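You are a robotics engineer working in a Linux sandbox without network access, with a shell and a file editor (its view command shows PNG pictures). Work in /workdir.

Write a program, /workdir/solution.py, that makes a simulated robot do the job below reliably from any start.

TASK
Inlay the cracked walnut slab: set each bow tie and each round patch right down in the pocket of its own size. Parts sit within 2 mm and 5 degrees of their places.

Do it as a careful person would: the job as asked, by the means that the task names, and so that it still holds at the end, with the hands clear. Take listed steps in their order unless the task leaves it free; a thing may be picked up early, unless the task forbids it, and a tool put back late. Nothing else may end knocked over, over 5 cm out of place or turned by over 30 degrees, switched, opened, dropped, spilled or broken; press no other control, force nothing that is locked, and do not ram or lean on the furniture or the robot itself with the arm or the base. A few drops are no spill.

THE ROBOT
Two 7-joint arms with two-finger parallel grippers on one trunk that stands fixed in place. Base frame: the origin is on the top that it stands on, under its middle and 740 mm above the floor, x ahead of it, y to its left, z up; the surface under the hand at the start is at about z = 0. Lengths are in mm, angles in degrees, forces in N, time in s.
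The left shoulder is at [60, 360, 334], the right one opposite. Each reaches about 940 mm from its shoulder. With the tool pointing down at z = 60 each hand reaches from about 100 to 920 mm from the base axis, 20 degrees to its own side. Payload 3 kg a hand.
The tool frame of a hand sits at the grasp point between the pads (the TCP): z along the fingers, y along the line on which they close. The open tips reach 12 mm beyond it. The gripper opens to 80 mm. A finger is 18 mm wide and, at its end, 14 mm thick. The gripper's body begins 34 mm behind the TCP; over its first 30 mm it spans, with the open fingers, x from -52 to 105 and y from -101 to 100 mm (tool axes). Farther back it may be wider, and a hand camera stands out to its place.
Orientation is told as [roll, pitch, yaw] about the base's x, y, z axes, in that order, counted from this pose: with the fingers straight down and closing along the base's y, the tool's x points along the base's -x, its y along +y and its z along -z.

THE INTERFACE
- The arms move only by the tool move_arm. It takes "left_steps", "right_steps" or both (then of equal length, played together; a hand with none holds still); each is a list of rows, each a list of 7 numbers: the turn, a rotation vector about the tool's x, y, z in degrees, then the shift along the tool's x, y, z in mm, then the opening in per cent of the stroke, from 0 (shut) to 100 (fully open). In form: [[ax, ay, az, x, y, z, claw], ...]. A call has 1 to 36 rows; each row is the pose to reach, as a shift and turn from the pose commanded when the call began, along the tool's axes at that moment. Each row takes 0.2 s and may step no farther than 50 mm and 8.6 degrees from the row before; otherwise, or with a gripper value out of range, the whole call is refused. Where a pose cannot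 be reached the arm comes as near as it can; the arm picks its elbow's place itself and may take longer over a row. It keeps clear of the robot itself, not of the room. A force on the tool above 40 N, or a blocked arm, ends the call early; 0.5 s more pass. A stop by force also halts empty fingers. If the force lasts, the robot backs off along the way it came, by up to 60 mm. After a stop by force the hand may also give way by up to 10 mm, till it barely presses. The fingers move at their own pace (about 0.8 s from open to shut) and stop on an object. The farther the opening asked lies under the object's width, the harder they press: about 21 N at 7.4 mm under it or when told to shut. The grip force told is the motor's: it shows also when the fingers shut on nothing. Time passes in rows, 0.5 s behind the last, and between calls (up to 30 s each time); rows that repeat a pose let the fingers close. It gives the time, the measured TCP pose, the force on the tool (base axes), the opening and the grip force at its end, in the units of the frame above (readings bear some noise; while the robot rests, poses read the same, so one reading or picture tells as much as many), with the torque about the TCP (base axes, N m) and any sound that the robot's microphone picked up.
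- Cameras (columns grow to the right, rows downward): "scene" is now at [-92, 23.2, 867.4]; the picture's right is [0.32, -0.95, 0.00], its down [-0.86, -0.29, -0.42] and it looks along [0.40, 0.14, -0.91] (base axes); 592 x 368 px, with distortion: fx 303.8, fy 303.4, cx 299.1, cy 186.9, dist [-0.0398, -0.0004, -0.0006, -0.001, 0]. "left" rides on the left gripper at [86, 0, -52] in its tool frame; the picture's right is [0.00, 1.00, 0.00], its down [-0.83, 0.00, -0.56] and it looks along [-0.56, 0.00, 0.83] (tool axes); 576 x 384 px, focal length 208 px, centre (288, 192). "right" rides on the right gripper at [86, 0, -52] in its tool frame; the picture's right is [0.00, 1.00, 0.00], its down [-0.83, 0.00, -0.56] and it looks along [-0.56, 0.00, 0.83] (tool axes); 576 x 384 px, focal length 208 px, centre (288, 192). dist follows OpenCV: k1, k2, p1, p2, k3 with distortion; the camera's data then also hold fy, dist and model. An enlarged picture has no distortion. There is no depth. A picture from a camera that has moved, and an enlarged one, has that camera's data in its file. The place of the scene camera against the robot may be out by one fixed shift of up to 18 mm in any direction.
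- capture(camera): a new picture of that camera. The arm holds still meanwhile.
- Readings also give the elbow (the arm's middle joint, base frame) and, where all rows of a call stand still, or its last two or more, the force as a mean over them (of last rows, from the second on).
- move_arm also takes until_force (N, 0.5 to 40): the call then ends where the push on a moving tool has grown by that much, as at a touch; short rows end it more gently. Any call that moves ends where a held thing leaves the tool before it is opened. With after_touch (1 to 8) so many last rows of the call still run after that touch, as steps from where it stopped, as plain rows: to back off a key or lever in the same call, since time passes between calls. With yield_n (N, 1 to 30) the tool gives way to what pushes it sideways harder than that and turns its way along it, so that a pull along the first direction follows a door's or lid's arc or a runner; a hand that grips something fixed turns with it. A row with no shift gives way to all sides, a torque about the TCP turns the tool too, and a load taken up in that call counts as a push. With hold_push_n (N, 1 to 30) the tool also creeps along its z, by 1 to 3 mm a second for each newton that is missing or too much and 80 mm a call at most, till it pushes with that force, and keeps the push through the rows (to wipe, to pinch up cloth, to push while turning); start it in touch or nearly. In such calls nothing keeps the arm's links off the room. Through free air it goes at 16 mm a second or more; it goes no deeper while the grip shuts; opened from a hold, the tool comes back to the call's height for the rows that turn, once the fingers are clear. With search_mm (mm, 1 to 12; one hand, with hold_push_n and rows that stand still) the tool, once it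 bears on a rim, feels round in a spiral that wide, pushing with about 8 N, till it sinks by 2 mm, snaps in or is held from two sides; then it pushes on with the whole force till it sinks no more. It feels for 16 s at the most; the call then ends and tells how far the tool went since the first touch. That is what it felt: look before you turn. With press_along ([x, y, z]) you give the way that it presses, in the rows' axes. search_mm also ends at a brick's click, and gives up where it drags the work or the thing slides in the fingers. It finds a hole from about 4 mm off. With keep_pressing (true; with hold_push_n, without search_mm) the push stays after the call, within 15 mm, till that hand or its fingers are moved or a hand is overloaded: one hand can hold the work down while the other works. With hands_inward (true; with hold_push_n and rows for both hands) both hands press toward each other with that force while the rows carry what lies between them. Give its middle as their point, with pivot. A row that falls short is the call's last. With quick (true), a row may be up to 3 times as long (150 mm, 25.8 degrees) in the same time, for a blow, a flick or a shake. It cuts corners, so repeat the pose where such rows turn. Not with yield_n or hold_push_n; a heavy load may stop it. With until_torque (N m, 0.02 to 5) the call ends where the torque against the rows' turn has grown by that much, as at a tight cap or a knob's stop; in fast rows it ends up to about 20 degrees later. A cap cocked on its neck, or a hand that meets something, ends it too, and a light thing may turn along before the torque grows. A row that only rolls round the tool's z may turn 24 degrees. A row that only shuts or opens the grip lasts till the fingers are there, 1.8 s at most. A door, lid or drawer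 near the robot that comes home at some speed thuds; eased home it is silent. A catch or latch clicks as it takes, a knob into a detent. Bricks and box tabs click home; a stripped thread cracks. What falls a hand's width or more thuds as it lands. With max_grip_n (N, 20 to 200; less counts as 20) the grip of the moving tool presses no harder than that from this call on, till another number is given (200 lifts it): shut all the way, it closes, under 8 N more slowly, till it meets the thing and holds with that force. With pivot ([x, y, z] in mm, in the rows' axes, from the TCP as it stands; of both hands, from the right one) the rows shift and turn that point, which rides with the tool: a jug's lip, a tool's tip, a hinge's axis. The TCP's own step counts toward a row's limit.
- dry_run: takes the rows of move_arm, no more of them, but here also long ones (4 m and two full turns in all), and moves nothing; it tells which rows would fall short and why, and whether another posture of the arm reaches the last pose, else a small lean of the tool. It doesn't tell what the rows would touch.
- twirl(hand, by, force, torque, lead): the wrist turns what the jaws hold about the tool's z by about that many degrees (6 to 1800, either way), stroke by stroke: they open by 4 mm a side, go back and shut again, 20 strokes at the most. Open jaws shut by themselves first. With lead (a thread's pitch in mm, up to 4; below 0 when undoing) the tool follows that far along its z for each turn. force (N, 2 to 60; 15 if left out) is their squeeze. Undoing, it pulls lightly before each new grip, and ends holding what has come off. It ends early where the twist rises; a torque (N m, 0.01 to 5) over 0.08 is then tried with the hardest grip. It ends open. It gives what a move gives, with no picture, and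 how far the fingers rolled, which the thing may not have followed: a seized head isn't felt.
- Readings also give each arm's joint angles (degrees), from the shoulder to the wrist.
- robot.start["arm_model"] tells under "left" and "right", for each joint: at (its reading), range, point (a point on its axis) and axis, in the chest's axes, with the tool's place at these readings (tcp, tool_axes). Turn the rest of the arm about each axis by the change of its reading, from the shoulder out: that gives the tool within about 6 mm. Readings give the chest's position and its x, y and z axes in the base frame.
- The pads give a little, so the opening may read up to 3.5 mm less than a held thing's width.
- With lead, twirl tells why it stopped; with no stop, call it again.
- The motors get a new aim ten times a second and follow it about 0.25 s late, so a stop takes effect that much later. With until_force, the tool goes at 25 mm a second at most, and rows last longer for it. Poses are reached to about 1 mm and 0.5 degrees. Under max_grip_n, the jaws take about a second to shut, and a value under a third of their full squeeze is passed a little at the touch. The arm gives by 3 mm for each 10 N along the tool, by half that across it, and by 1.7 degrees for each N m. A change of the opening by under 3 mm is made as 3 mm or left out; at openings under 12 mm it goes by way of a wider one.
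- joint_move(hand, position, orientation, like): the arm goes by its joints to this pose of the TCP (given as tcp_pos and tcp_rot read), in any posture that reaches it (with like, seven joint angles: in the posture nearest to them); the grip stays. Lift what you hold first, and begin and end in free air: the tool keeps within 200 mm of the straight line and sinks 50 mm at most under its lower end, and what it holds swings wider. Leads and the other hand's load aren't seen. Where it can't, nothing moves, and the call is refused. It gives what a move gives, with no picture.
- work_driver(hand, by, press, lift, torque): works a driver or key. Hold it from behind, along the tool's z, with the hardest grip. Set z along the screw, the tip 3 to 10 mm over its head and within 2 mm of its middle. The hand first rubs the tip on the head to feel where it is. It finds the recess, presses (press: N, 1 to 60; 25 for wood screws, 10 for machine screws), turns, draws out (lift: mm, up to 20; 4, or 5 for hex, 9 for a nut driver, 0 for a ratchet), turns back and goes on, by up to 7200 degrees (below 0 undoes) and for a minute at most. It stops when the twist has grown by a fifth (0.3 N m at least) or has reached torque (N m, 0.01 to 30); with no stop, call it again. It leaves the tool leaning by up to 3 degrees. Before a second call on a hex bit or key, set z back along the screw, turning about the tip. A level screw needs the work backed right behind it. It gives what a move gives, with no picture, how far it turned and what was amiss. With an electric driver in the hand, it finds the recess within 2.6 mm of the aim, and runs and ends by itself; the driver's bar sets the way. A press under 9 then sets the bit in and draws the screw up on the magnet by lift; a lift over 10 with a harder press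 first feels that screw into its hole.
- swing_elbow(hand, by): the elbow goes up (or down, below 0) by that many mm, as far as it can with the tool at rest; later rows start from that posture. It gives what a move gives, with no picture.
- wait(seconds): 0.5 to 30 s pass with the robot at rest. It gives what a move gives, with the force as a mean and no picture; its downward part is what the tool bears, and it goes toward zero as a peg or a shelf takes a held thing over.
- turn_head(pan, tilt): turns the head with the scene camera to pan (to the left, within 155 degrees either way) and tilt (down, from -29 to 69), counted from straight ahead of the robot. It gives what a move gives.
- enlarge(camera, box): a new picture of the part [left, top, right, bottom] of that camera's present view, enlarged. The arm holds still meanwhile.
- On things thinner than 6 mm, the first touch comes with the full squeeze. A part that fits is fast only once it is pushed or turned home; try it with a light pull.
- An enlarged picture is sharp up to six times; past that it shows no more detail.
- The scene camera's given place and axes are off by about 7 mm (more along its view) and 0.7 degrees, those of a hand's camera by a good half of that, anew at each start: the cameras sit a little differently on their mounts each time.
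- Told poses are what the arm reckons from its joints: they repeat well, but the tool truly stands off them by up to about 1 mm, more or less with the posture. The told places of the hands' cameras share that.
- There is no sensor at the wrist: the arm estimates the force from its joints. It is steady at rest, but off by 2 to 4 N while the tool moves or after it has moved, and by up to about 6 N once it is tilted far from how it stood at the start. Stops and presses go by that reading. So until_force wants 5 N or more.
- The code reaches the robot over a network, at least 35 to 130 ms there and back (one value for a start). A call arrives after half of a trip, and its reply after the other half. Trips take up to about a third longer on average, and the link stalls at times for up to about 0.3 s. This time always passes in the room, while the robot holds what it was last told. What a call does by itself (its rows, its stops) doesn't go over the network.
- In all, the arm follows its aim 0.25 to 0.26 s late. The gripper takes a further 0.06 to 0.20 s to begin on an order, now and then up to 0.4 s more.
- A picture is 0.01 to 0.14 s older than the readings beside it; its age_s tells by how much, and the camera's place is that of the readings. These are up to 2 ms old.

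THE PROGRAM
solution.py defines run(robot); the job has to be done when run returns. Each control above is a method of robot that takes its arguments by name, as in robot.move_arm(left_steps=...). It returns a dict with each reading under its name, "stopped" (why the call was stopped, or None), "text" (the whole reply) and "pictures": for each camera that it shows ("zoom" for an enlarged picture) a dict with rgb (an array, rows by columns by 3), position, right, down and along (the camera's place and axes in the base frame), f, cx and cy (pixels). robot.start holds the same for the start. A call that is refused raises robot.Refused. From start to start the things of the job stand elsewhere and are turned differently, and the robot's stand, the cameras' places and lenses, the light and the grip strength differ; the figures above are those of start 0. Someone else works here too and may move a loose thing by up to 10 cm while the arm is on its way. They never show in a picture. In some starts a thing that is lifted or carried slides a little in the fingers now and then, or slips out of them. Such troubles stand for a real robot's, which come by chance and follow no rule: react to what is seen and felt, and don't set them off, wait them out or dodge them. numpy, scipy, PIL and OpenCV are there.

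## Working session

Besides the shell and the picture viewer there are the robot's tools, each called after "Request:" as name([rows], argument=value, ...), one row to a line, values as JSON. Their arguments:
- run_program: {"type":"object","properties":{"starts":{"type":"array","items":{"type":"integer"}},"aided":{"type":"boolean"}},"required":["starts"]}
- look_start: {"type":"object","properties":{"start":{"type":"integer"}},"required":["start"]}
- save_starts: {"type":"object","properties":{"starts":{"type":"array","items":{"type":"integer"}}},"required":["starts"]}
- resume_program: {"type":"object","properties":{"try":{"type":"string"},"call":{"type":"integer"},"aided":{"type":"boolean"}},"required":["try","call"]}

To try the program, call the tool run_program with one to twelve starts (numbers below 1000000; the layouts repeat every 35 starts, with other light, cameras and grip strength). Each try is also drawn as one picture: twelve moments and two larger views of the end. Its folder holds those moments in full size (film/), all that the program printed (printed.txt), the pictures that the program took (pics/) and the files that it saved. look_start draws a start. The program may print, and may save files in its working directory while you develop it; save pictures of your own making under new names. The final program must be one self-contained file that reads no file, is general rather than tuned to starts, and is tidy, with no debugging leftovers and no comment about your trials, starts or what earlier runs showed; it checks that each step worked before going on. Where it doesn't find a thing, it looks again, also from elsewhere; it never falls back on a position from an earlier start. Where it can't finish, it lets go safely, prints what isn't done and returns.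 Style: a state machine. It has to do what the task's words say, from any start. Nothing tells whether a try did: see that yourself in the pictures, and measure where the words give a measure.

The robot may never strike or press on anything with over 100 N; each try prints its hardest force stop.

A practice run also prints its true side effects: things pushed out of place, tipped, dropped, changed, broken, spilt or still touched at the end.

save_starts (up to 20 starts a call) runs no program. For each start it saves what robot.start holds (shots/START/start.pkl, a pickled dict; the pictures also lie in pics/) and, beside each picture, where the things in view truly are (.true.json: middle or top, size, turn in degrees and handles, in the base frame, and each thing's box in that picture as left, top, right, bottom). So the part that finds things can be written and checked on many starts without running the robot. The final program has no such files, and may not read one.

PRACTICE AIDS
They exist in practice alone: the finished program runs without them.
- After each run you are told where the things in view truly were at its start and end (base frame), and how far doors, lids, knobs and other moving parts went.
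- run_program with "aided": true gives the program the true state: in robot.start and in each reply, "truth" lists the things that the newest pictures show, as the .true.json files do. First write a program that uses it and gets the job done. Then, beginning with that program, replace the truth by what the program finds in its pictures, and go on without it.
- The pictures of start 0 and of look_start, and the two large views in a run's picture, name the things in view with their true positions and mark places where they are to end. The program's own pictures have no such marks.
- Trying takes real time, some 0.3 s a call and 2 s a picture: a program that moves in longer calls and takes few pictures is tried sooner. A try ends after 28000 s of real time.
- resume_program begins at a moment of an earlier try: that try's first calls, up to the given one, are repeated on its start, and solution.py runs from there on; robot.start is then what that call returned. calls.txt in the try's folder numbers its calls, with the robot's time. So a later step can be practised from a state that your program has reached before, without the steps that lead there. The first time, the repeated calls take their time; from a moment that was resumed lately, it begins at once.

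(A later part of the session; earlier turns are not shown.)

```bash
cd /workdir; cat src/f_room.py
```

```text
# ------------------------------------------------------------------ the room, and ways through it

TALL = 300.0       # nothing on the benches stands higher
BERTH = 8.0        # kept free round the arm and a carried part
TIP = 12.0         # from the TCP to the fingertips
STAND_OFF = 42.0   # from a grasp to where the hand looks at the part


def back(pose, distance):
    return pose @ frame([0, 0, -distance])


def facing(target, distance, yaw, pitch):
    """The tool's pose in which its camera looks at a target from a distance."""
    tool = hand_pose([0, 0, 0], yaw, pitch)
    camera = tool @ CAMERA
    return moved(tool, np.array(target) - distance * camera[:3, 2] - camera[:3, 3])


def ball_gap(points, balls):
    """How far each point lies outside some balls (x, y, z, radius)."""
    return (np.linalg.norm(points[..., None, :] - balls[:, :3], axis=-1) - balls[:, 3]).min(-1)


def hand_balls(opening, load=None):
    """Balls (x, y, z, radius, in the tool's frame) that cover the fingers and a held box."""
    w = opening / 2
    finger = [[x, w + y, TIP, 0] for x in (-9, 0, 9) for y in (0, 14)]
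    finger += [[0, w + 7, 4, 8], [0, w + 9, -8, 10], [0, w + 19, -23, 14]]
    balls = np.vstack([finger, np.array(finger) * [1, -1, 1, 1]])
    if load is None:
        return balls
    points = np.vstack([corners(load.half * [share, 1, 1]) for share in (1, 0.33)])
    return np.vstack([balls, np.c_[apply(load.pose, points), np.zeros(len(points))]])


def waist(kind):
    """How far the fingers stand apart on the middle of a part."""
    form, size = kind
    return size if form == "round" else TIE_WAIST * size + 4


@dataclass(eq=False)
class Hold:
    """A way to grip a part."""
    cost: float
    tool: np.ndarray  # in the part's frame
    width: float      # of the part between the fingers
    up: tuple = (0, 0, 1)  # the part's direction that is to point up when it is set down

    def clears_bench(self, kind):
        """Whether the hand keeps off the bench when it sets the part down."""
        balls = np.vstack([GRIPPER, hand_balls(self.width + 12)])
        lowest = (apply(self.tool, balls[:, :3]) @ self.up - balls[:, 3]).min()
        return lowest + half_size(kind) @ np.abs(self.up) > 4.5


def hold(cost, width, aside, lift, yaw, pitch=0, roll=0):
    """A hold aside of a part's middle, with the lowest fingertip so far over the part's foot."""
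    tool = hand_pose(turn([0, 0, yaw]) @ [aside, 0, 0], yaw, pitch, roll)
    lowest = apply(tool, hand_balls(width + 12)[:, :3])[:, 2].min()
    return Hold(cost, moved(tool, [0, 0, lift - lowest - THICK / 2]), width)


@lru_cache(None)
def seating_holds(kind, pitch=0):
    """The holds in which a part can be seated."""
    return [hold(6 * abs(pitch), waist(kind), 0, POCKET_DEPTH + (0.5 if pitch else 1.5), yaw, pitch)
            for yaw in range(0, 360, 30 if kind[0] == "round" else 180)]


@lru_cache(None)
def fetching_holds(kind):
    """Leaning and off-centre holds too, good for fetching a part out of a tight place."""
    form, size = kind
    if form == "round":  # (cost, width, where the pads bear, yaw)
        grips = [(0, size, 0, yaw) for yaw in range(0, 360, 30)]
    else:
        end = TIE_END * size
        grips = [(0, waist(kind), 0, yaw) for yaw in (0, 180)]
        grips += [(30 + 10 * abs(way), size, way * (end / 2 - 4), yaw)
                  for way, yaw in product((0, -1, 1), (90, 270)) if size <= STROKE - 8]
        grips += [(60, end, way * size / 2, yaw) for way, yaw in product((-1, 1), (0, 180))]
    pitches, rolls = (0, -8, 8, -15, 15, -22, 22, -30, 30, -45, 45, -55, 55), (0, -7, 7, -13, 13)
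    holds = []
    for (cost, width, spot, yaw), pitch, roll, lift in product(grips, pitches, rolls, (5, 10, 14)):
        centred = hold(cost + abs(pitch) + 6 * abs(roll) + 6 * lift, width, spot, lift, yaw, pitch, roll)
        along = turn([0, 0, yaw])[:, 0]
        edges = apply(upright([0, 0, 0], yaw), [[spot, y, THICK / 2 - 3] for y in (-width / 2, width / 2)])
        for aside in (0,) if width == waist(kind) and form == "tie" else (0, -5, 5):
            tool = moved(centred.tool, aside * along)
            on_pad = (edges - tool[:3, 3]) @ tool[:3, :3]
            if np.abs(on_pad[:, 0]).max() < 7 and on_pad[:, 2].max() < TIP - 1:
                holds.append(Hold(centred.cost + 5 * abs(aside), tool, width))
    return sorted((h for h in holds if h.clears_bench(kind)), key=lambda h: h.cost)


def turning_holds(part):
    """Holds that lean between a tipped part's upper side and the side that is to be up next.

    Where the hand can't make the whole quarter turn, the part falls the rest of the way.
    The dearest holds turn nothing; they only get the part to where there is room.
    """
    (form, size), half = part.kind, half_size(part.kind)
    now = np.abs(part.pose[2, :2]).argmax()
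    if now == 1 and size > STROKE - 8:  # too long to span, so it is stood on its end first
        ways = list(product([0], (22, 35, 45), [90]))
    else:
        ways = list(product([2], (22, 35, 45), (90, 78, 66)))
    ways += product({0, 1, 2} - {now}, (0, 22, 45), [0])
    holds = []
    for (then, lean, sweep), sign, side in product(ways, (-1, 1), (-1, 1)):
        up, goal = np.eye(3)[now], sign * np.eye(3)[then]
        axis = np.cross(up, goal)
        y, z = side * axis, -turn(lean * axis) @ up
        rise = half[now] - 3 if form == "tie" and (sweep or now == 0) else 3
        spot = up * max(rise, 20 - half[now]) + goal * (half[then] - 6) * (sweep > 0)
        holds.append(Hold(lean + 3 * (90 - sweep), frame(spot, np.c_[np.cross(y, z), y, z]),
                          2 * half @ np.abs(y), tuple(turn(sweep * axis) @ up)))
    return [h for h in holds if h.width <= STROKE - 8 and h.clears_bench(part.kind)]


def all_holds(part):
    """Every hold in which a part can be fetched and set down again, cheapest first."""
    turning = turning_holds(part) if tilt_of(part.pose) > 30 else []
    return sorted(fetching_holds(part.kind) + turning, key=lambda h: h.cost)


def pinching_holds(part):
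    """Holds from above at any yaw, on whatever comes between the pads: for a wedged part."""
    ring = np.vstack([np.linspace(p, np.roll(p, 1, 0), 25 if len(p) == 4 else 1).reshape(-1, 2)
                      for p in rim(part.kind, 0)])
    skin = np.array([[x, y, z] for x, y in ring for z in np.linspace(-THICK / 2, THICK / 2, 15)])
    height, up = skin @ part.pose[2, :3], np.eye(3)[part.pose[2, :3].argmax()]
    holds = []
    for yaw, pitch, aside, depth in product(range(0, 360, 15), (0, -12, 12, -25, 25, -40, 40),
                                            (0, -4, 4, -8, 8), (6, 11, 17)):
        tips = part.pose[:3, 3] + turn([0, 0, yaw]) @ [aside, 0, height.max() - depth]
        tool = inv(part.pose) @ back(hand_pose(tips, yaw, pitch), TIP)
        x, y, z = apply(inv(tool), skin).T
        outer, inner = (y[(np.abs(x) < 9 - edge) & (z < TIP - edge)] for edge in (0, 1.5))
        if len(inner) > 10 and 12 < np.ptp(outer) < min(np.ptp(inner) + 0.8, STROKE - 8):
            middle = frame([0, (outer.min() + outer.max()) / 2, 0])
            cost = abs(pitch) + 6 * abs(aside) + 4 * abs(depth - 12) + np.ptp(outer)
            holds.append(Hold(cost, tool @ middle, np.ptp(outer), tuple(up)))
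    return sorted((h for h in holds if h.clears_bench(part.kind)), key=lambda h: h.cost)


def is_tipped(part):
    return tilt_of(part.pose) > 50


def squared(in_hand, kind):
    """A part's pose in the tool's frame once the shutting fingers have lined it up."""
    faces = np.eye(3) if kind[0] == "tie" else np.array([[1, 1, 0], [0, 0, 1]])
    across = in_hand[:3, :3] @ unit(max(faces * in_hand[1, :3], key=np.linalg.norm))
    if across[1] < 0.94:  # so far askew, it stays on its edges
        return in_hand
    axes = turn(np.degrees(np.cross(across, [0, 1, 0]))) @ in_hand[:3, :3]
    return frame(in_hand[:3, 3] * [1, 0, 1], axes)


def cheapest(ways):
    return min(filter(None, ways), key=lambda way: way.cost, default=None)


@dataclass(eq=False)
class Reach:
    """How an arm gets to a working pose: in a straight line from a posture near it."""
    arm: Arm
    pose: np.ndarray
    start: np.ndarray
    posture: np.ndarray
    cost: float
    hold: Hold = None
    opening: float = STROKE
    part: Part = None


class Room:
    """What stands on the bench, and where the arms can go."""

    def __init__(self, arms):
        self.arms = arms
        self.bases = [arm.chain.base for arm in arms]
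        self.slab = None
        self.leaflet = None
        self.pockets = []
        self.parts = []   # the loose ones
        self.strays = []
        self.failed = []  # Reaches that didn't work
        self.barred = []  # (arm, posture) that the robot wouldn't go to

    def other(self, arm):
        return next(a for a in self.arms if a is not arm)

    def large_things(self):
        """The slab, the leaflet, and all that hasn't been looked at, as boxes."""
        def block(x0, x1, y0, y1, top):
            low, high = np.array([x0, y0, -500.0]), np.array([x1, y1, top])
            return Box(frame((low + high) / 2), (high - low) / 2)
        if self.slab is None:
            return [block(-2000, 2000, -2000, 2000, TALL)]
        x, y = self.slab.pose[:2, 3]
        far, side = x + WORK_AREA[0], WORK_AREA[1]
        return [self.slab, block(-2000, 2000, -2000, 2000, 0), block(far, 2000, -2000, 2000, 2000),
                block(0, 2000, y + side, 2000, TALL), block(0, 2000, -2000, y - side, TALL),
                *(self.leaflet or [block(x + SLAB_SIZE[1] / 2, 2000, -2000, 2000, TALL)])]

    def on_slab(self, place):
        return bool(self.slab.distance([*place[:2], SLAB_TOP / 2]) < 0)

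    def seated(self):
        return [Part(p.kind, p.seat) for p in self.pockets if p.filled]

    def small_things(self, but=None):
        return ([p.box for p in self.seated() + self.parts if p is not but]
                + [Box(frame(stray.place), np.full(3, 35)) for stray in self.strays])

    def robot_balls(self, arm, as_it_stands=False):
        """Balls round the head's post and the other arm, parked or as it stands."""
        other = self.other(arm)
        centres = other.chain.place(other.joints if as_it_stands else other.parked)[0][0]
        return np.vstack([POST, np.c_[centres, other.chain.radius + 15 * (other.chain.link > 1)]])

    def arm_gap(self, arm, postures, as_it_stands=False):
        """How much room the links have in each posture; below 0 is too little."""
        chain = arm.chain
        centres = chain.place(postures)[0]
        gaps = [chain.own_gap(centres, self.robot_balls(arm, as_it_stands))]
        for boxes, links, berth in ((self.bases, chain.link >= 5, 0),
                                    (self.large_things(), chain.link >= 3, BERTH - 4 * (chain.link == 7)),
                                    (self.small_things(), chain.link == 7, 3)):
            reach = (chain.radius + berth)[links]
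            gaps += [(b.distance(centres[:, links]) - reach).min(1) for b in boxes]
        gaps += [3 * (np.abs(np.atleast_2d(postures) - q).max(1) - 7) for a, q in self.barred if a is arm]
        return np.min(gaps, 0)

    def hand_gap(self, arm, tools, balls, but=None):
        """How far the fingers and their load stay from all else, at each pose of the tool."""
        tools = np.reshape(tools, (-1, 4, 4))
        centres = rotate(tools[:, None, :3, :3], balls[:, :3]) + tools[:, None, :3, 3]
        own = np.c_[arm.chain.centre, arm.chain.radius][arm.chain.link == 0]
        gaps = [b.distance(centres) for b in self.bases + self.large_things() + self.small_things(but)]
        gaps.append(ball_gap(centres, np.vstack([own, self.robot_balls(arm)])))
        return (np.min(gaps, 0) - balls[:, 3]).min(1)

    def posture(self, arm, poses, near=None):
        """The easiest clear posture at the first pose that leads on through the others.

        With near, the one most like that posture.  Gives the posture and its cost.
        """
        chain, cost = [], 0
        for pose in poses:
            q = arm.chain.postures(pose)
            if not len(q):
                return None, np.inf
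            if chain:
                change = np.abs(chain[-1][:, None] - q).max(-1)
                q = q[change.argmin(1)]
                cost = np.where(change.min(1) < 20, cost, np.inf)
            chain.append(q)
            cost = np.maximum(cost, arm.chain.effort(q))
        rank = cost if near is None else 0.1 * cost + np.abs(chain[0] - near).sum(1)
        order = np.argsort(rank)[:np.isfinite(rank).sum()]
        for batch in filter(len, (order[:20], order[20:])):
            gap = np.min([self.arm_gap(arm, q[batch]) for q in chain], 0)
            if (gap > 0).any():
                tight = np.where(gap > 0, 3 * np.maximum(15 - gap, 0), np.inf)
                best = np.argmin(rank[batch] + tight)
                return chain[0][batch[best]], cost[batch[best]] + tight[best]
        return None, np.inf

    def reach(self, arm, pose, start, extra, *grip):
        """The Reach from a start pose to a working pose, or None."""
        alike = sum(way.arm is arm and apart(way.pose, pose) < 12
                    and np.linalg.norm(turn_of(way.pose[:3, :3].T @ pose[:3, :3])) < 12
                    for way in self.failed)
        q, cost = self.posture(arm, [start, between(start, pose, 0.5), pose])
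        if q is None or alike > 2:
            return None
        return Reach(arm, pose, start, q, cost + extra + 80 * alike, *grip)

    def route(self, arm, goal, balls):
        """Postures that lead clear of everything from the arm's present one to a goal."""
        def slack(q):
            return np.minimum(self.arm_gap(arm, q, as_it_stands=True),
                              self.hand_gap(arm, arm.chain.place(q)[1], balls) - BERTH)

        def clear(a, b):
            q = np.linspace(a, b, int(np.abs(b - a).max() / 1.5) + 2)
            gaps = slack(q)
            return (gaps >= np.minimum(np.linspace(gaps[0], gaps[-1], len(q)), 0) - 1).all()
        nodes = [arm.joints, goal]
        if slack(goal)[0] < -BERTH:
            return None
        if clear(*nodes):
            return [goal]
        shifts = [[0, 0, z] for z in (30, 80, 180, 330)]
        shifts += [turn([0, 0, bearing]) @ [120, 0, 50] for bearing in range(0, 360, 60)]
        for q, shift in product(nodes[:2], shifts):
            nodes.append(self.posture(arm, [moved(arm.chain.place(q)[1][0], shift)], near=q)[0])
        for bearing in range(-60, 91, 30):
            for radius, z in ((400, 120), (400, 400), (560, 120)):
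                place = arm.chain.shoulder * [1, 1, 0] + turn([0, 0, arm.side * bearing]) @ [radius, 0, z]
                nodes.append(self.posture(arm, [hand_pose(place, arm.side * bearing)])[0])
        nodes = np.array([q for q in nodes if q is not None])
        nodes = nodes[(slack(nodes) > 0) | (np.arange(len(nodes)) < 2)]
        places = arm.chain.place(nodes)[1][:, :3, 3]
        length = (np.abs(nodes[:, None] - nodes).max(-1) + 10
                  + 0.3 * np.linalg.norm(places[:, None] - places, axis=-1))
        checked = set()
        while True:
            came_from = dijkstra(length, indices=1, return_predecessors=True)[1]
            path = [0]
            while came_from[path[-1]] >= 0:
                path.append(came_from[path[-1]])
            if path[-1] != 1:
                return None
            for a, b in zip(path, path[1:]):
                if (a, b) not in checked and not clear(nodes[a], nodes[b]):
                    length[a, b] = length[b, a] = 0
                    break
                checked.add((a, b))
            else:
                return list(nodes[path[1:]])

    def lookouts(self, place, distance):
        """Reaches from which a hand's camera sees a place; dearer if something is in the way."""
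        found = []
        for arm, yaw, pitch in product(self.arms, range(0, 360, 45), (-15, 0, 15, 30)):
            pose = facing(place, distance, yaw, pitch)
            posture, cost = self.posture(arm, [pose])
            if posture is not None:
                sight = np.linspace((pose @ CAMERA)[:3, 3], place + 25 * UP, 15)
                own = np.c_[arm.chain.place(posture)[0][0], arm.chain.radius][arm.chain.link <= 5]
                gaps = [b.distance(sight) for b in self.bases + self.large_things()]
                gaps.append(ball_gap(sight, np.vstack([own, self.robot_balls(arm)])))
                found.append(Reach(arm, pose, pose, posture, cost + 10 * max(5 - np.min(gaps), 0)))
        return found

    def grasp(self, arm, part, holds, later=0.0):
        """The best of some holds on a part that an arm can take, or None."""
        if not holds:
            return None
        poses = part.pose @ np.array([h.tool for h in holds])
        room_for_body = np.min([self.hand_gap(arm, back(poses, d), GRIPPER, but=part)
                                for d in (0, 16, STAND_OFF)], 0) > 0
        best = None
        for option, pose in compress(zip(holds, poses), room_for_body):
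            if best and best.cost < later + option.cost + 25:
                break
            line = [back(pose, d) for d in (0, 8, 16, 28, STAND_OFF)]
            for play in (16, 12, 8):
                opening = option.width + play
                gap = self.hand_gap(arm, line, hand_balls(opening), but=part).min()
                if gap > 2 and opening <= STROKE:
                    cost = later + option.cost + 3 * (16 - play + max(6 - gap, 0))
                    load = hand_balls(option.width, Box(inv(option.tool), part.box.half))
                    cost += 100 * (self.hand_gap(arm, line[1:], load, but=part).min() < 0)
                    way = self.reach(arm, pose, line[-1], cost, option, opening, part)
                    best = cheapest([best, way])
                    break
        return best

    def insertion(self, arm, pocket, part, in_hand, width):
        """The best way for an arm to set a held part into a pocket, or None."""
        spacing, twists = (180, [0]) if pocket.kind[0] == "tie" else (30, [-TWIST, 0, TWIST])
        found = []
        for yaw in range(0, 360, spacing):
            pose = pocket.seat @ upright([0, 0, 0], yaw) @ inv(in_hand)
            swept = [turned(moved(pose, 7 * UP), pocket.pose[:3, 3], angle) for angle in twists]
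            gap = self.hand_gap(arm, swept, hand_balls(width + 8), but=part).min()
            if gap > 1:
                aside = -0.85 * max(pocket.kind[1] - 30, 0) * unit(pose[:3, 0] * [1, 1, 0])
                found.append(self.reach(arm, pose, moved(pose, aside + 47 * UP), 8 * max(6 - gap, 0)))
        return cheapest(found)

    def seatings(self, pocket, part):
        """The ways to set a well gripped part into a pocket, each with its holds, best first."""
        found = []
        for arm, pitch in product(self.arms, (0, 15, -15) if pocket.kind[0] == "round" else (0,)):
            holds = seating_holds(pocket.kind, pitch)
            way = self.insertion(arm, pocket, part, inv(holds[0].tool), holds[0].width)
            if way:
                way.cost += holds[0].cost
                found.append((way, holds))
        return sorted(found, key=lambda seating: seating[0].cost)

    def free_spots(self, part, arms):
        """Spots on the bench with room for a held part, the handiest for some arms first."""
        x, y = self.slab.pose[:2, 3]
        spots = grid([100, y - 520], [x + 260, y + 521], 0)[::20, ::20].reshape(-1, 3)
        boxes = [b for b in self.bases + self.large_things() + self.small_things(part)
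                 if b.pose[2, 3] + b.half[2] > 1]
        room = np.min([b.distance(spots) for b in boxes], 0) - part.kind[1] / 2
        radii = np.array([np.linalg.norm((spots - a.chain.shoulder)[:, :2], axis=1) for a in arms])
        rank = (4 * np.maximum(np.abs(radii - 520) - 120, 0).sum(0) + 2 * np.maximum(70 - room, 0)
                + 2 * np.maximum(280 - np.linalg.norm(spots, axis=1), 0)
                + 0.5 * np.linalg.norm(spots - part.pose[:3, 3], axis=1))
        spots = spots[np.argsort(rank)][room[np.argsort(rank)] > 22]
        while len(spots):
            yield spots[0]
            spots = spots[np.linalg.norm(spots - spots[0], axis=1) > 70]

    def resting_places(self, arm, part, in_hand, grip, taker, holds):
        """Reaches that put a held part where the taker can grip it in one of some holds."""
        righted = Rotation.align_vectors([UP], [grip.up])[0].as_matrix()
        height, fingers = part.box.half @ np.abs(grip.up), hand_balls(grip.width + 16)
        found = []
        for spot in islice(self.free_spots(part, (arm, taker)), 30):
            for yaw in range(0, 360, 45):
                rest = frame(spot + height * UP, turn([0, 0, yaw]) @ righted)
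                pose, laid = rest @ inv(in_hand), lying(part.kind, rest)
                if self.hand_gap(arm, moved(pose, 8 * UP), fingers, but=part)[0] < 6:
                    continue
                down = self.reach(arm, pose, moved(pose, 55 * UP), 0)
                up = down and self.grasp(taker, laid, all_holds(laid) if is_tipped(laid) else holds)
                if up:
                    down.cost += up.cost + 0.3 * np.abs(down.posture - arm.joints).max()
                    found.append(down)
            if sum(way.cost < 150 for way in found) > 2 or len(found) > 12:
                break
        return sorted(found, key=lambda way: way.cost)
```

```bash
cd /workdir; sed -n 1,330p src/g_job.py
```

```text
# ------------------------------------------------------------------ the job

class State(Enum):
    RISE = auto()
    FIND_SLAB = auto()
    MAP_POCKETS = auto()
    CALIBRATE = auto()
    SURVEY = auto()
    CHOOSE = auto()
    EXAMINE = auto()
    CHECK_SLAB = auto()
    APPROACH = auto()
    PICK = auto()
    SET_DOWN = auto()
    RECOVER = auto()
    CARRY = auto()
    AIM = auto()
    INSERT = auto()
    PRESS = auto()
    INSPECT = auto()
    FINISH = auto()


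MOST_FAILURES = 8  # for one pocket in one round
MOST_SURVEYS = 4   # for one missing part
MOST_ROUNDS = 3    # over all the pockets
MOST_STATES = 700


def area(low, high, z):
    return [[x, y, z] for x in (low[0], high[0]) for y in (low[1], high[1])]


def name_of(kind):
    return f"{kind[1]} mm " + ("bow tie" if kind[0] == "tie" else "round patch")


class Job:
    """The state machine.  Each state's method does its step and names the next state."""

    def __init__(self, robot):
        self.arms = [Arm(robot, name) for name in SIDE]
        self.room = Room(self.arms)
        self.arm = self.arms[0]  # the one at work
        self.pocket = None       # the one being filled
        self.part = None         # the one meant for it
        self.way = None          # the Reach to that part
        self.taker = None        # the arm and holds for seating it, if it needs a new grip first
        self.in_hand = None      # the held part's pose in the tool's frame
        self.entry = None        # the Reach to the pocket
        self.goal = None         # the tool's pose with the held part seated
        self.dismissed = []      # strays that were examined in vain
        self.slab_in_doubt = False
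        self.surveys = 0
        self.rounds = 0

    def run(self):
        state = State.RISE
        try:
            for _ in range(MOST_STATES):
                if state is State.FINISH:
                    break
                state = getattr(self, state.name.lower())()
        except Exception as error:
            print(f"Stopped in {state.name}: {error!r}")
        self.finish()

    def setback(self, why, state):
        """Count a failure against the pocket in hand and go on to a state that mends it."""
        print(f"{name_of(self.pocket.kind)}: {why}")
        self.pocket.failures += 1
        return state

    # -------------------------------------------------------------- getting about

    def holding(self):
        return self.in_hand is not None and self.arm.width > min(self.way.hold.width - 6, 12)

    def travel(self, arm, posture):
        """Take an arm to a posture, with the other one parked.  True if it got there."""
        other = self.room.other(arm)
        if posture is not arm.parked and np.abs(other.joints - other.parked).max() > 15:
            self.travel(other, other.parked)
        loaded = arm is self.arm and self.in_hand is not None
        load = Box(self.in_hand, half_size(self.part.kind)) if loaded else None
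        for attempt in range(4):
            route = self.room.route(arm, posture, hand_balls(arm.width, load))
            if route is None:
                if attempt or arm.pose[2, 3] > 110:
                    return False
                arm.go(moved(arm.pose, 40 * UP), until_force=15)
                continue
            failed = arm.follow(route, 90 if loaded else 260)
            if failed is None:
                return True
            bumped = arm.stopped
            arm.rest()
            if loaded and not self.holding():
                return False
            self.room.barred.append((arm, failed))
            if bumped:
                arm.go(moved(arm.pose, 25 * UP), until_force=15)
        return False

    def let_go(self):
        """Lower the held part straight down until it bears, and leave it there."""
        arm, self.in_hand = self.arm, None
        arm.go(moved(arm.pose, (TIP - arm.pose[2, 3]) * UP), 5, until_force=6)
        arm.jaws(min(arm.width + 14, STROKE))
        arm.go(back(arm.pose, STAND_OFF), until_force=15)

    # -------------------------------------------------------------- looking

    def hidden_by(self):
        """What may stand between a camera and a loose part."""
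        seated = [Box(p.pose, half_size(p.kind) + 2) for p in self.room.seated()]
        return seated + (self.room.leaflet or [])

    def view_from(self, arm, pose, points=None):
        """A view with the empty hand at a pose, or None if it can't go there."""
        posture = self.room.posture(arm, [pose])[0]
        if posture is None or not self.travel(arm, posture):
            return None
        if arm.opening < STROKE:
            arm.jaws(STROKE)
        return arm.look(points, self.hidden_by())

    def overview(self, arm, shift=(0, 0, 0), enlarged=True):
        """A view of the whole slab from above."""
        slab = self.room.slab
        pose = hand_pose(slab.pose[:3, 3] * [1, 1, 0] + [40, 0, 335] + shift, 0, 22)
        outline = apply(slab.pose, corners(slab.half * [1.04, 0.9, 1])[1::2])
        return self.view_from(arm, pose, outline if enlarged else None)

    def views_of(self, place, distance, half, count):
        """So many views of a square round a place: one from above, then from all sides."""
        lookouts, views = self.room.lookouts(place, distance), []

        def rank(way):
            along = (way.pose @ CAMERA)[:3, 2]
            new = min((np.linalg.norm(along - v.pose[:3, 2]) for v in views), default=-along[2])
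            return way.cost + 30 * (way.arm is not self.arm) - 500 * new
        while lookouts and len(views) < count:
            way = min(lookouts, key=rank)
            lookouts.remove(way)
            view = self.view_from(way.arm, way.pose, area(place - half, place + half, place[2]))
            if view:
                views.append(view)
                self.arm = way.arm
        return views

    def note_parts(self, view, low, high):
        """Bring the lists of loose parts and of strays up to date within an area."""
        room = self.room
        found = find_parts(view, low, high, room.slab)

        def stays(part):
            place = part.pose[:3, 3]
            inside = ((place[:2] > np.add(low, 55)) & (place[:2] < np.subtract(high, 55))).all()
            shown = inside and view.sees(apply(part.pose, corners(part.box.half))).all()
            there = part.examined and view.sample(view.stuff(part.kind[0]), place[None, None]) > 0.5
            return (there or not shown) and all(apart(part.pose, new.pose) > 15 for new in found)
        room.parts = [p for p in room.parts if stays(p)] + found
        strays = [s for s in room.strays if all(p.box.distance(s.place) > 8 for p in found)]
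        strays += find_strays(view, low, high, room.slab, room.seated() + room.parts)
        least = 60 if self.surveys < 3 else 0  # faint ones are mostly the slab's own pale grain
        room.strays = []
        for stray in sorted((s for s in strays if s.size > least), key=lambda s: -s.size):
            noted = [s.place for s in self.dismissed + room.strays if s.form == stray.form]
            if all(np.linalg.norm((stray.place - place)[:2]) > 30 for place in noted):
                room.strays.append(stray)

    def doubt(self, part):
        """Count a loose part as a stray, since it can't be what it was taken for."""
        self.room.parts.remove(part)
        self.room.strays.insert(0, Stray(part.kind[0], part.pose[:3, 3]))

    def missing(self, form):
        """The kinds of a form of which a part is neither seated nor known to lie anywhere."""
        known = [p.kind for p in self.room.seated() + self.room.parts]
        return [k for k in KINDS if k[0] == form and known.count(k) < KIT.count(k)]

    # -------------------------------------------------------------- learning the scene

    def rise(self):
        for arm in self.arms:
            arm.go(moved(arm.pose, max(TALL + 70 - arm.pose[2, 3], 0) * UP), 45)
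        for arm in self.arms:
            self.travel(arm, arm.parked)
        return State.FIND_SLAB

    def find_slab(self):
        for x, y, pitch in ((380, 200, 25), (430, 100, 30), (370, 280, 10)):
            views = []
            for arm in self.arms:
                view = self.view_from(arm, hand_pose([x, arm.side * y, TALL + 50], 0, pitch))
                if view:
                    arm.cast = arm.cast + view.balance()
                    views.append(view)
            self.room.slab = find_slab(views)
            if self.room.slab:
                return State.MAP_POCKETS
        print("The slab is not in sight.")
        return State.FINISH

    def map_pockets(self):
        room = self.room
        for shift, arm in product(((0, 0, 0), (30, 50, 0), (-20, -50, 0)), self.arms[::-1]):
            view = self.overview(arm, shift)
            found = find_pockets(view, room.slab) if view else []
            if len(found) > len(room.pockets):
                room.pockets = sorted(found, key=lambda p: KINDS.index(p.kind))
            if len(room.pockets) == len(KIT):
                break
        if len(room.pockets) < 4:
            print("The pockets are not in sight.")
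            return State.FINISH
        return State.CALIBRATE

    def calibrate(self):
        """Find how each camera sits on its hand, from the pockets seen from several sides."""
        slab, pockets = self.room.slab, self.room.pockets
        x, y = slab.pose[:2, 3]
        stations = ((-80, 0, 30), (0, -65, 22), (0, 0, 5), (0, 65, 22), (80, 0, 30))
        for arm in self.arms[::-1]:
            views = [self.overview(arm)]
            middle = np.array([x - 20, np.clip(arm.side * 10, y - 110, y + 110), SLAB_TOP])
            for distance in (250, 330):
                for aside, yaw, pitch in stations:
                    target = middle + [0, aside, 0]
                    shown = area(target - [80, 130, 0], target + [120, 130, 0], SLAB_TOP)
                    views.append(self.view_from(arm, facing(target, distance, yaw, pitch), shown))
                views = list(filter(None, views))
                for _ in range(2):
                    sightings = [find_pockets(view, slab) for view in views]
                    arm.mount, places, misfit = calibrate(views, sightings, pockets)
                    for view in views:
                        view.pose = view.told @ arm.mount
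                    for pocket, place in zip(pockets, places):
                        pocket.pose = frame(place, pocket.pose[:3, :3])
                if misfit < 0.4 and sum(len(s) > 2 for s in sightings) >= 5:
                    break
            else:
                print(f"The {arm.name} camera's views don't agree.")
                return State.FINISH
            self.room.slab = find_slab(views[:1]) or slab
        return State.SURVEY

    def survey(self):
        """Look over the whole bench, each time from other places."""
        room = self.room
        x, y = room.slab.pose[:2, 3]
        ahead, aside = ((0, 0), (40, 90), (-10, -90), (80, 30))[self.surveys % 4]
        self.surveys += 1
        middle = self.arms[int(y > 0)]
        strips = [(middle, y - 250, y + 250), (self.arms[0], y + 130, y + WORK_AREA[1]),
                  (self.arms[1], y - WORK_AREA[1], y - 130)]
        for arm, y0, y1 in sorted(strips, key=lambda strip: strip[0] is not middle):
            for hand_x, pitch, x0, x1 in ((x + 100, 12, 260, x + 330), (350, 30, -20, 380)):
                pose = hand_pose([hand_x + ahead, (y0 + y1) / 2 + aside, TALL + 40], 0, pitch)
                view = self.view_from(arm, pose, area((x0, y0), (x1, y1), 0))
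                if view and not room.leaflet:
                    leaflet = find_leaflet(arm.look(), room.slab)
                    room.leaflet = None if leaflet is None else leaflet_boxes(leaflet)
                    view.blockers += room.leaflet or []
                if view:
                    self.note_parts(view, (x0, y0), (x1, y1))
                    self.arm = arm
        if not room.leaflet and self.surveys < MOST_SURVEYS:
            return State.SURVEY
        return State.CHOOSE

    def examine(self):
        """Find out from several sides what a stray is and how it lies."""
        room = self.room
        views = self.views_of(room.strays[0].place, 240, 80, 4)
        stray, known = room.strays.pop(0), room.seated() + room.parts
        kinds = self.missing(stray.form)
        part = len(views) > 1 and find_any_pose(views, kinds, stray.place, room.slab, known)
        if not part:
            self.dismissed.append(stray)
            return State.CHOOSE
        for pocket in room.pockets:
            home = apart(pocket.pose, part.pose) < 4 and tilt_of(part.pose) < 15
            if home and pocket.kind == part.kind and pocket.presses < 2:
                for way, _ in room.seatings(pocket, part):
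                    if self.travel(way.arm, way.posture) and way.arm.go(moved(way.pose, 30 * UP)):
                        self.arm, self.pocket, self.part = way.arm, pocket, part
                        return State.PRESS
        room.parts.append(part)
        return State.CHOOSE

    def check_slab(self):
        """Find the slab and its pockets anew, and see whether anything lies on it."""
        room, self.slab_in_doubt = self.room, False
        view = self.overview(self.arm, enlarged=False)
        slab = view and find_slab([view])
        if slab and apart(slab.pose, room.slab.pose) > 6:
            spin = wrap(yaw_of(slab.pose) - yaw_of(room.slab.pose), 180)
            slab.pose = upright(slab.pose[:3, 3], yaw_of(room.slab.pose) + spin)
            for pocket in room.pockets:
                pocket.pose = slab.pose @ inv(room.slab.pose) @ pocket.pose
            room.slab = slab
        view = self.overview(self.arm)
        if view:
            for seen, pocket in product(find_pockets(view, room.slab), room.pockets):
                if seen.kind == pocket.kind and apart(seen.pose, pocket.pose) < 22:
                    pocket.pose = seen.pose
            outline = apply(room.slab.pose, corners(room.slab.half))[:, :2]
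            self.note_parts(view, outline.min(0), outline.max(0))
        return State.CHOOSE

    # -------------------------------------------------------------- fetching a part

    def choose(self):
        """Take the next empty pocket, and decide which arm fetches which part for it."""
        room = self.room
        if self.slab_in_doubt:
            return State.CHECK_SLAB
        seated = [part.kind for part in room.seated()]
        for part in [p for p in room.parts if seated.count(p.kind) == KIT.count(p.kind)]:
            self.doubt(part)
        room.strays = [stray for stray in room.strays if self.missing(stray.form)]
        if room.strays:
            return State.EXAMINE
        empty = [p for p in room.pockets if not p.filled and p.failures < MOST_FAILURES]
        if not empty:
            return State.INSPECT
        self.pocket = empty[0]
        parts = [p for p in room.parts if p.kind == self.pocket.kind]
```

```bash
cd /workdir; sed -n 331,620p src/g_job.py; cat dev/r4.py; cat dev/w0.py; cat dev/log.py
```

```text
        if not parts and self.surveys < MOST_SURVEYS:
            return State.SURVEY
        self.way, self.taker = self.plan(parts)
        if not self.way:
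            self.pocket.failures, self.surveys = MOST_FAILURES, 1
            return self.setback("out of reach" if parts else "not found", State.CHOOSE)
        self.arm, self.part = self.way.arm, self.way.part
        return State.APPROACH

    def plan(self, parts):
        """The best way to grip one of some parts, and the taker if that grip can't seat it."""
        room = self.room
        on_slab = [p for p in parts if room.on_slab(p.pose[:3, 3])]
        for group in (on_slab, [p for p in parts if p not in on_slab]):
            best, takers = None, {}
            for part in group:
                for insertion, holds in room.seatings(self.pocket, part):
                    takers.setdefault(part, (insertion.arm, holds))
                    later = insertion.cost + 15 * (insertion.arm is not self.arm)
                    if not is_tipped(part) and (not best or best.cost > later + holds[0].cost):
                        best = cheapest([best, room.grasp(insertion.arm, part, holds, later)])
            if best:
                return best, None
            for holds_of in (all_holds, pinching_holds):
                best = cheapest(room.grasp(arm, part, holds) for part in takers
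                                for arm, holds in product(self.arms, [holds_of(part)]))
                if best:
                    return best, takers[best.part]
        return None, None

    def approach(self):
        """Hover over the part and make sure that it still lies there."""
        arm, way, part = self.arm, self.way, self.part
        if not self.travel(arm, way.posture):
            self.room.failed.append(way)
            return self.setback("no way to it", State.CHOOSE)
        arm.jaws(way.opening)
        view = arm.look(apply(part.pose, corners(part.box.half + 12)), self.hidden_by())
        fit = fit_part(view, part, reach=6)
        if fit.seen < 0.2:
            return State.PICK
        if fit.agree < (0.3 if part.examined else 0.5):
            self.room.failed.append(way)
            return self.setback("no longer where it was", State.RECOVER)
        before, part.pose = part.pose, fit.pose
        if apart(before, part.pose) > 4:
            return self.setback("has shifted", State.CHOOSE)
        way.pose, way.start = (part.pose @ inv(before) @ pose for pose in (way.pose, way.start))
        return State.PICK

    def pick(self):
        arm, way, part = self.arm, self.way, self.part
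        if arm.go(between(way.start, way.pose, 0.4), until_force=10):
            arm.go(way.pose, until_force=10)
        if arm.miss(way.pose) > 3:
            arm.go(way.start)
            self.room.failed += [way, way]
            return self.setback("the fingers don't get round it", State.CHOOSE)
        arm.jaws(0)
        if not min(way.hold.width - 5, 15) < arm.width < way.hold.width + 5:
            arm.jaws(way.opening)
            arm.go(way.start)
            self.room.failed.append(way)
            return self.setback("no grip on it", State.RECOVER)
        self.in_hand = squared(inv(arm.pose) @ part.pose, part.kind)
        self.room.parts.remove(part)
        arm.go(way.start, 15)
        seen = self.holding() and self.measure_in_hand()
        if not self.holding():
            return self.slipped()
        return State.CARRY if seen and not self.taker else State.SET_DOWN

    def slipped(self):
        self.part.pose, self.in_hand = self.arm.pose @ self.in_hand, None
        return self.setback("slipped out of the fingers", State.RECOVER)

    def measure_in_hand(self):
        """See how the part sits between the fingers.  True if it was seen well."""
        arm, kind = self.arm, self.part.kind
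        view = arm.look(apply(arm.pose @ self.in_hand, corners(half_size(kind) + 9)))
        mask = view.stuff(kind[0])
        slack = [3, 2, 3, 3, 6, 3 if kind[0] == "tie" else 0]
        best, least = None, 0.5  # glare on its top may hide half of its outline
        for lean, reach in ((0, 4), (0, 9), (-15, 6), (15, 6)):
            guess = arm.pose @ step([0, 0, 0, 0, lean, 0]) @ self.in_hand
            fit = fit_shape(view, mask, part_shape(kind), guess, slack, reach)
            if fit.seen > 0.25 and fit.agree > least:
                best, least = fit, fit.agree + 0.15
            if least > 1:
                break
        if best:
            self.in_hand = inv(arm.pose) @ best.pose
        return bool(best)

    def set_down(self):
        """Put the held part on a free spot of the bench, to be gripped anew."""
        room, arm, part, grip = self.room, self.arm, self.part, self.way.hold
        part.pose = arm.pose @ self.in_hand
        taker = self.taker or (arm, seating_holds(part.kind))
        ways = (room.resting_places(arm, part, self.in_hand, grip, *taker)
                or room.resting_places(arm, part, self.in_hand, grip, arm, fetching_holds(part.kind)))
        for way in ways[:6]:
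            if self.travel(arm, way.posture):
                break
            if not self.holding():
                return self.slipped()
        else:
            self.let_go()
            return self.setback("no better place to put it down", State.RECOVER)
        rest = way.pose @ self.in_hand
        seen = self.measure_in_hand()
        down = rest @ inv(self.in_hand)
        if self.holding() and arm.go(moved(down, 12 * UP), until_force=10):
            arm.go(moved(down, -4 * UP), 3, until_force=6)
        arm.rest()
        if not self.holding():
            return self.slipped()
        self.in_hand = None
        arm.jaws(min(grip.width + 16, STROKE))
        arm.go(back(arm.pose, 20))
        arm.go(way.start)
        if seen or self.taker:
            room.parts.append(lying(part.kind, rest))
        else:
            room.strays.append(Stray(part.kind[0], rest[:3, 3]))
        self.pocket.failures += 1
        return State.CHOOSE

    def recover(self):
        """The part isn't where it should be: look round the place where it last was."""
        room, part = self.room, self.part
        place = part.pose[:3, 3] * [1, 1, 0]
        place[2] = THICK / 2 + SLAB_TOP * room.on_slab(place)
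        self.dismissed = []
        view = next(iter(self.views_of(place, 320, 180, 1)), None)
        mistaken = part in room.parts
        if mistaken:
            room.parts.remove(part)
        if view:
            self.note_parts(view, place[:2] - 180, place[:2] + 180)
        for twin in [p for p in room.parts if mistaken and apart(p.pose, part.pose) < 5]:
            self.doubt(twin)
        return State.CHOOSE

    # -------------------------------------------------------------- seating it

    def carry(self):
        self.entry = self.room.insertion(self.arm, self.pocket, self.part, self.in_hand,
                                         self.way.hold.width)
        if self.entry is None:
            return self.setback("this grip doesn't reach the pocket", State.SET_DOWN)
        if self.travel(self.arm, self.entry.posture):
            return State.AIM
        return self.try_again("no way to the pocket")

    def try_again(self, why):
        """Come at the pocket another way; every third time, with a new grip."""
        if not self.holding():
            return self.slipped()
        self.room.failed.append(self.entry)
        return self.setback(why, State.SET_DOWN if self.pocket.failures % 3 == 2 else State.CARRY)

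    def aim(self):
        """See the held part and its pocket from the same place."""
        arm, pocket, kind = self.arm, self.pocket, self.pocket.kind
        seen = self.measure_in_hand()
        if not seen:
            arm.rest()
        if not self.holding():
            return self.slipped()
        tips = apply(inv(self.in_hand), hand_balls(arm.width)[:, :3])[:, 2].min() + THICK / 2
        if not seen or tips < 6:
            return self.setback("sits badly in the fingers", State.SET_DOWN)
        held = arm.pose @ self.in_hand
        view = arm.look(apply(pocket.pose, corners(half_size(kind) * [1, 1, 0] + [9, 9, 0])),
                        [Box(held, half_size(kind) + 1), *self.hidden_by()])
        fit = fit_pocket(view, kind, pocket.pose)
        if fit.seen < 0.25 or fit.agree < 0.64:
            self.slab_in_doubt = True
            self.room.failed.append(self.entry)
            return self.setback("its pocket is not in sight", State.SET_DOWN)
        pocket.pose = upright([*fit.pose[:2, 3], SLAB_TOP], yaw_of(fit.pose))
        spin = yaw_of(held) - yaw_of(pocket.pose)
        if kind[0] == "tie":
            spin -= wrap(spin, 180)
        self.goal = pocket.seat @ upright([0, 0, 0], spin) @ inv(self.in_hand)
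        return State.INSERT

    def insert(self):
        """Lower the part until it touches, and work it in if it bears on the pocket's rim.

        A round patch is twisted rather than slid about, which would tip it between the pads.
        """
        arm, goal, form = self.arm, self.goal, self.part.kind[0]
        along_sight = unit(goal[:3, 0] * [1, 1, 0])  # where the camera's measure is least sure

        def over_goal(height):
            return (self.holding() and apart(arm.pose, goal) < 4
                    and arm.pose[2, 3] - goal[2, 3] < height)

        def on_rim():
            return over_goal(15) and not over_goal(5)
        arm.go(moved(goal, 30 * UP))
        for aside, search in ((0, 1.5), (-1.1, 2.5), (1.1, 3.5)):
            aim = moved(goal, aside * along_sight)
            if self.holding() and arm.go(moved(aim, 17 * UP), 7, until_force=12):
                arm.go(moved(aim, -3 * UP), 4, until_force=7)
            if on_rim() and form == "round":
                arm.twist(8, self.pocket.pose[:3, 3])
            elif on_rim():
                arm.push(11, search_mm=search)
            if not on_rim():
                break
        arm.rest()
        if over_goal(5.5):
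            self.part.pose, self.in_hand, self.pocket.presses = self.pocket.seat, None, 0
            arm.jaws(arm.width + 10)
            arm.go(moved(arm.pose, 26 * UP), 13)
            return State.PRESS
        if self.holding():
            arm.go(moved(arm.pose, 30 * UP), 10)
        return self.try_again("didn't go in")

    def press(self):
        """Press the part home with the shut fingertips, and feel how high it stands."""
        room, arm, pocket = self.room, self.arm, self.pocket
        pocket.presses += 1
        arm.jaws(0)
        tips = apply(frame(axes=arm.pose[:3, :3]), hand_balls(0)[:, :3])
        lowest = tips[tips[:, 2] < tips[:, 2].min() + 2].mean(0)
        touch = frame(pocket.seat[:3, 3] + THICK / 2 * UP - lowest, arm.pose[:3, :3])
        arm.go(moved(touch, -8 * UP), 2, until_force=8)
        felt = bool(arm.stopped)
        proud, before = arm.pose[2, 3] - touch[2, 3], np.inf
        while felt and 0.7 < proud < before - 0.5:
            arm.push(13)
            proud, before = min(proud, arm.pose[2, 3] - touch[2, 3]), proud
        arm.go(moved(arm.pose, 32 * UP))
        if not felt or abs(proud) > 1.8:
            return self.setback(f"stands {proud:.1f} mm off its seat", State.RECOVER)
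        pocket.filled, self.surveys, room.failed, room.barred = True, 1, [], []
        return State.CHOOSE

    # -------------------------------------------------------------- the end

    def inspect(self):
        """Look over the slab, and go round again if a pocket is still empty."""
        room = self.room
        self.rounds += 1
        view = self.overview(self.arm, enlarged=False)
        for pocket in room.pockets if view else []:
            top = [[[x * pocket.kind[1], 0, THICK / 2] for x in (-0.3, -0.2, 0.2, 0.3)]]
            if view.sample(view.stuff(pocket.kind[0]), apply(pocket.seat, top)).mean() < 0.4:
                pocket.filled = False
        if all(p.filled for p in room.pockets) or self.rounds == MOST_ROUNDS:
            return State.FINISH
        for pocket in room.pockets:
            pocket.failures = pocket.presses = 0
        self.dismissed, self.surveys, room.failed, room.barred = [], self.rounds, [], []
        room.parts = [part for part in room.parts if not part.examined]
        return State.SURVEY

    def finish(self):
        """Let go of anything still held, clear the hands away, and say what isn't done."""
        if self.in_hand is not None:
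            self.let_go()
        for arm in self.arms:
            if arm.pose[2, 3] < TALL:
                self.travel(arm, arm.parked)
        left = list(KIT)
        for part in self.room.seated():
            left.remove(part.kind)
        print("Not seated: " + ", ".join(map(name_of, left)) if left else "All parts are seated.")


def run(robot):
    Job(robot).run()
exec(open('/workdir/dev/w0.py').read())
np.set_printoptions(suppress=True,precision=2,linewidth=200)
ims=[]
for d,idx,pose in (('023_start68',(19,),upright([244.7,-137.6,10.5],90)),('023_start51',(19,85),upright([182.4,-116,10.5],-78))):
    R=Run(d)
    for i in idx:
        v=R.view(i); uv=v.project(pose[:3,3]+[0,0,10]); x,y=np.int32(uv)
        print(d,i,uv,R.S[-1][2]['cast'][R.P[i]['cam']],v.rgb[y,x-15],v.hue[y,x-15],v.rgb[y,x+15],v.hue[y,x+15],fit_part(v,Part(('tie',60),pose)).agree)
        c=lambda im:cv2.resize(cv2.getRectSubPix(np.uint8(im),(120,90),tuple(map(float,uv))),None,fx=4,fy=4,interpolation=cv2.INTER_NEAREST)
        ims+=[c(v.rgb),c(np.dstack([v.stuff('tie')*255]*3))]
save(ims,2)
import pickle,glob,sys,time
for f in sorted(glob.glob('/workdir/src/[a-g]_*.py')): exec(compile(open(f).read(),f,'exec'))
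sys.path.insert(0,'/workdir/dev')
from mont import mont
class Run:
    def __init__(s,d):
        s.P=pickle.load(open(f'/workdir/runs/{d}/pics.pkl','rb')); s.S=pickle.load(open(f'/workdir/runs/{d}/state.pkl','rb'))
    def state(s,i,after=False):
        if after: return next(st for n,k,st in s.S if k>i)
        return [st for n,k,st in s.S if k<=i][-1]
    def tool(s,i):
        p=s.P[i]; h=p['cam']; return hand_pose(p['read'][h+'_tcp_pos'],*p['read'][h+'_tcp_rot'][::-1])
    def view(s,i):
        p=s.P[i]; h=p['cam']; st=s.state(i); last=s.S[-1][2]
        bl=hand_boxes(s.tool(i),p['read'][h+'_width'])+[Box(q.pose,half_size(q.kind)+2) for q in s.seated(i)]+(leaflet_boxes(moved(last['leaflet'],[0,0,-26.5])) if last['leaflet'] is not None else [])
        return View(p,last['mount'][h],last['cast'][h],bl)
    def seated(s,i): return [Part(k,Pocket(k,T).seat) for k,T,f in s.state(i)['pockets'] if f]
    def parts(s,i): return [Part(k,T) for k,T in s.state(i)['parts']]
    def slab(s): return Box(s.S[-1][2]['slab'],np.array([235,133,19.5]))
def overlay(v,kind,pose,z=2,col=(0,255,0),im=None,shape=None):
    if im is None: im=cv2.resize(v.rgb.astype(np.uint8),None,fx=z,fy=z,interpolation=cv2.INTER_CUBIC)
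    pts,_=silhouette(v,shape or part_shape(kind),pose)
    for p,ok in zip(v.project(apply(pose,pts)),v.sees(apply(pose,pts))):
        cv2.circle(im,tuple(np.int32(np.round(((p+.5)*z-.5)*16))),20,col if ok else (255,0,255),-1,cv2.LINE_AA,4)
    return im
def save(ims,n=2,out='/workdir/tmp/a.png'):
    while len(ims)%n: ims.append(ims[0]*0)
    cv2.imwrite(out,np.vstack([np.hstack(ims[i:i+n]) for i in range(0,len(ims),n)])[:,:,::-1])

# ---- dev only: logging wrapper
import pickle as _pk, time as _tm
_PICS=[]; _VERB=[1]
class _Rob:
    def __init__(s,r): s._r=r; s.start=r.start; s.Refused=r.Refused; s.last=dict(r.start); s.n=0; s.truth=r.start.get('truth')
    def __getattr__(s,name):
        f=getattr(s._r,name)
        def call(**kw):
            s.n+=1
            try: r=f(**kw)
            except s.Refused as e:
                print(f'#{s.n} {name} REFUSED {e}'); raise
            s.last.update({k:v for k,v in r.items() if k!='pictures'})
            if r.get('truth') and r.get('pictures'): s.truth=r['truth']
            if name in('capture','enlarge'):
                h=kw['camera']; p=dict(r['pictures']['zoom' if name=='enlarge' else h]); p['cam']=h; p['tag']=f'#{s.n}'; p['truth']=r.get('truth')
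                p['read']={k:v for k,v in s.last.items() if k.startswith(h+'_')}; _PICS.append(p)
                if _VERB[0]: print(f'#{s.n} {name} {h} pic{len(_PICS)-1}')
            elif name!='dry_run':
                extra=[l for l in r['text'].split('\n') if l and not l.startswith(('left_','right_','chest','head','time_s','left joints','right joints'))]
                h=kw.get('hand') or ('left' if 'left_steps' in kw else 'right')
                o={k:v for k,v in kw.items() if k not in('left_steps','right_steps','hand','position','orientation','like')}
                if _VERB[0]: print(f"#{s.n} t{r['time_s']} {name[:5]} {h[0]} {o or ''}",r[h+'_tcp_pos'],r[h+'_tcp_rot'],'F',r[h+'_contact_force'],'w',r[h+'_width'],'q',[round(v) for v in r[h+'_joint angles']],[e[:110] for e in extra] or r['stopped'] or '')
            return r
        return call
_run=run
def _wrap(name):
    f=getattr(Job,name)
    def g(self):
        t=_tm.process_time(); print(f'== {name.upper()}',self.pocket.kind if self.pocket else '')
        try: r=f(self)
        except Exception:
            import traceback; print('TRACE',traceback.format_exc()); raise
        R=self.room; P=lambda T:np.r_[T[:3,3],yaw_of(T)].round(1).tolist()
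        if name=='find_slab' and R.slab: print('  slab',P(R.slab.pose),'cast',[a.cast.round(2) for a in self.arms])
        if name in('map_pockets','calibrate'): print('  pockets',[(p.kind[1],P(p.pose)) for p in R.pockets],'slab',P(R.slab.pose),[np.r_[a.mount[:3,3],turn_of(a.mount[:3,:3])].round(2).tolist() for a in self.arms])
        if name in('survey','recover','examine','check_slab'): print('  strays',[(s.form,s.place.round().tolist(),round(min(s.size,9999))) for s in R.strays],'leaflet',R.leaflet and P(R.leaflet[0].pose)); print('  parts',len(R.parts),sorted([(p.kind[1],P(p.pose)+([round(tilt_of(p.pose))] if p.examined else [])) for p in R.parts])[::-1])
        if name=='choose' and r is State.APPROACH: print('  way',self.arm.name,P(self.way.pose),'tilt',round(tilt_of(self.way.pose)),'cost',round(self.way.cost),'w',round(self.way.hold.width,1),round(self.way.opening,1),'taker',self.taker and self.taker[0].name)
        if name in('pick','aim') and self.in_hand is not None: print('  inhand',self.in_hand[:3,3].round(1),self.in_hand[:3,2].round(3))
        if name=='aim' and r is State.INSERT: print('  pocket',P(self.pocket.pose),'goal',P(self.goal))
        if _tm.process_time()-t>3: print('  cpu',round(_tm.process_time()-t,1))
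        _STATE.append((name,len(_PICS),_cp(self)))
        return r
    setattr(Job,name,g)
_STATE=[]
def _cp(j): return dict(mount={a.name:a.mount for a in j.arms},cast={a.name:a.cast for a in j.arms},slab=j.room.slab and j.room.slab.pose,leaflet=j.room.leaflet and j.room.leaflet[0].pose,pockets=[(p.kind,p.pose,p.filled) for p in j.room.pockets],parts=[(p.kind,p.pose) for p in j.room.parts],in_hand=j.in_hand)
for _s in State: _wrap(_s.name.lower())
_fs=fit_shape
def fit_shape(*a,**k):
    f=_fs(*a,**k); c=_sys._getframe(1).f_code.co_name; c2=_sys._getframe(2).f_code.co_name
    if c=='measure_in_hand' or c2 in('aim','approach'): print(f'  fit {c}',f.pose[:3,3].round(1),round(yaw_of(f.pose),1),'seen',round(f.seen,2),'agree',round(f.agree,2),'scale',round(f.scale,3))
    return f
_cal=calibrate
def calibrate(v,s,p):
    r=_cal(v,s,p); print('  calib',[len(x) for x in s],'misfit',round(r[2],3),np.r_[r[0][:3,3],turn_of(r[0][:3,:3])].round(2)); return r
import sys as _sys; _sys.stdout=open("log.txt","w",buffering=1)
def run(robot):
    try: _run(_Rob(robot))
    finally: _pk.dump(_PICS,open('pics.pkl','wb')); _pk.dump(_STATE,open('state.pkl','wb'))
```

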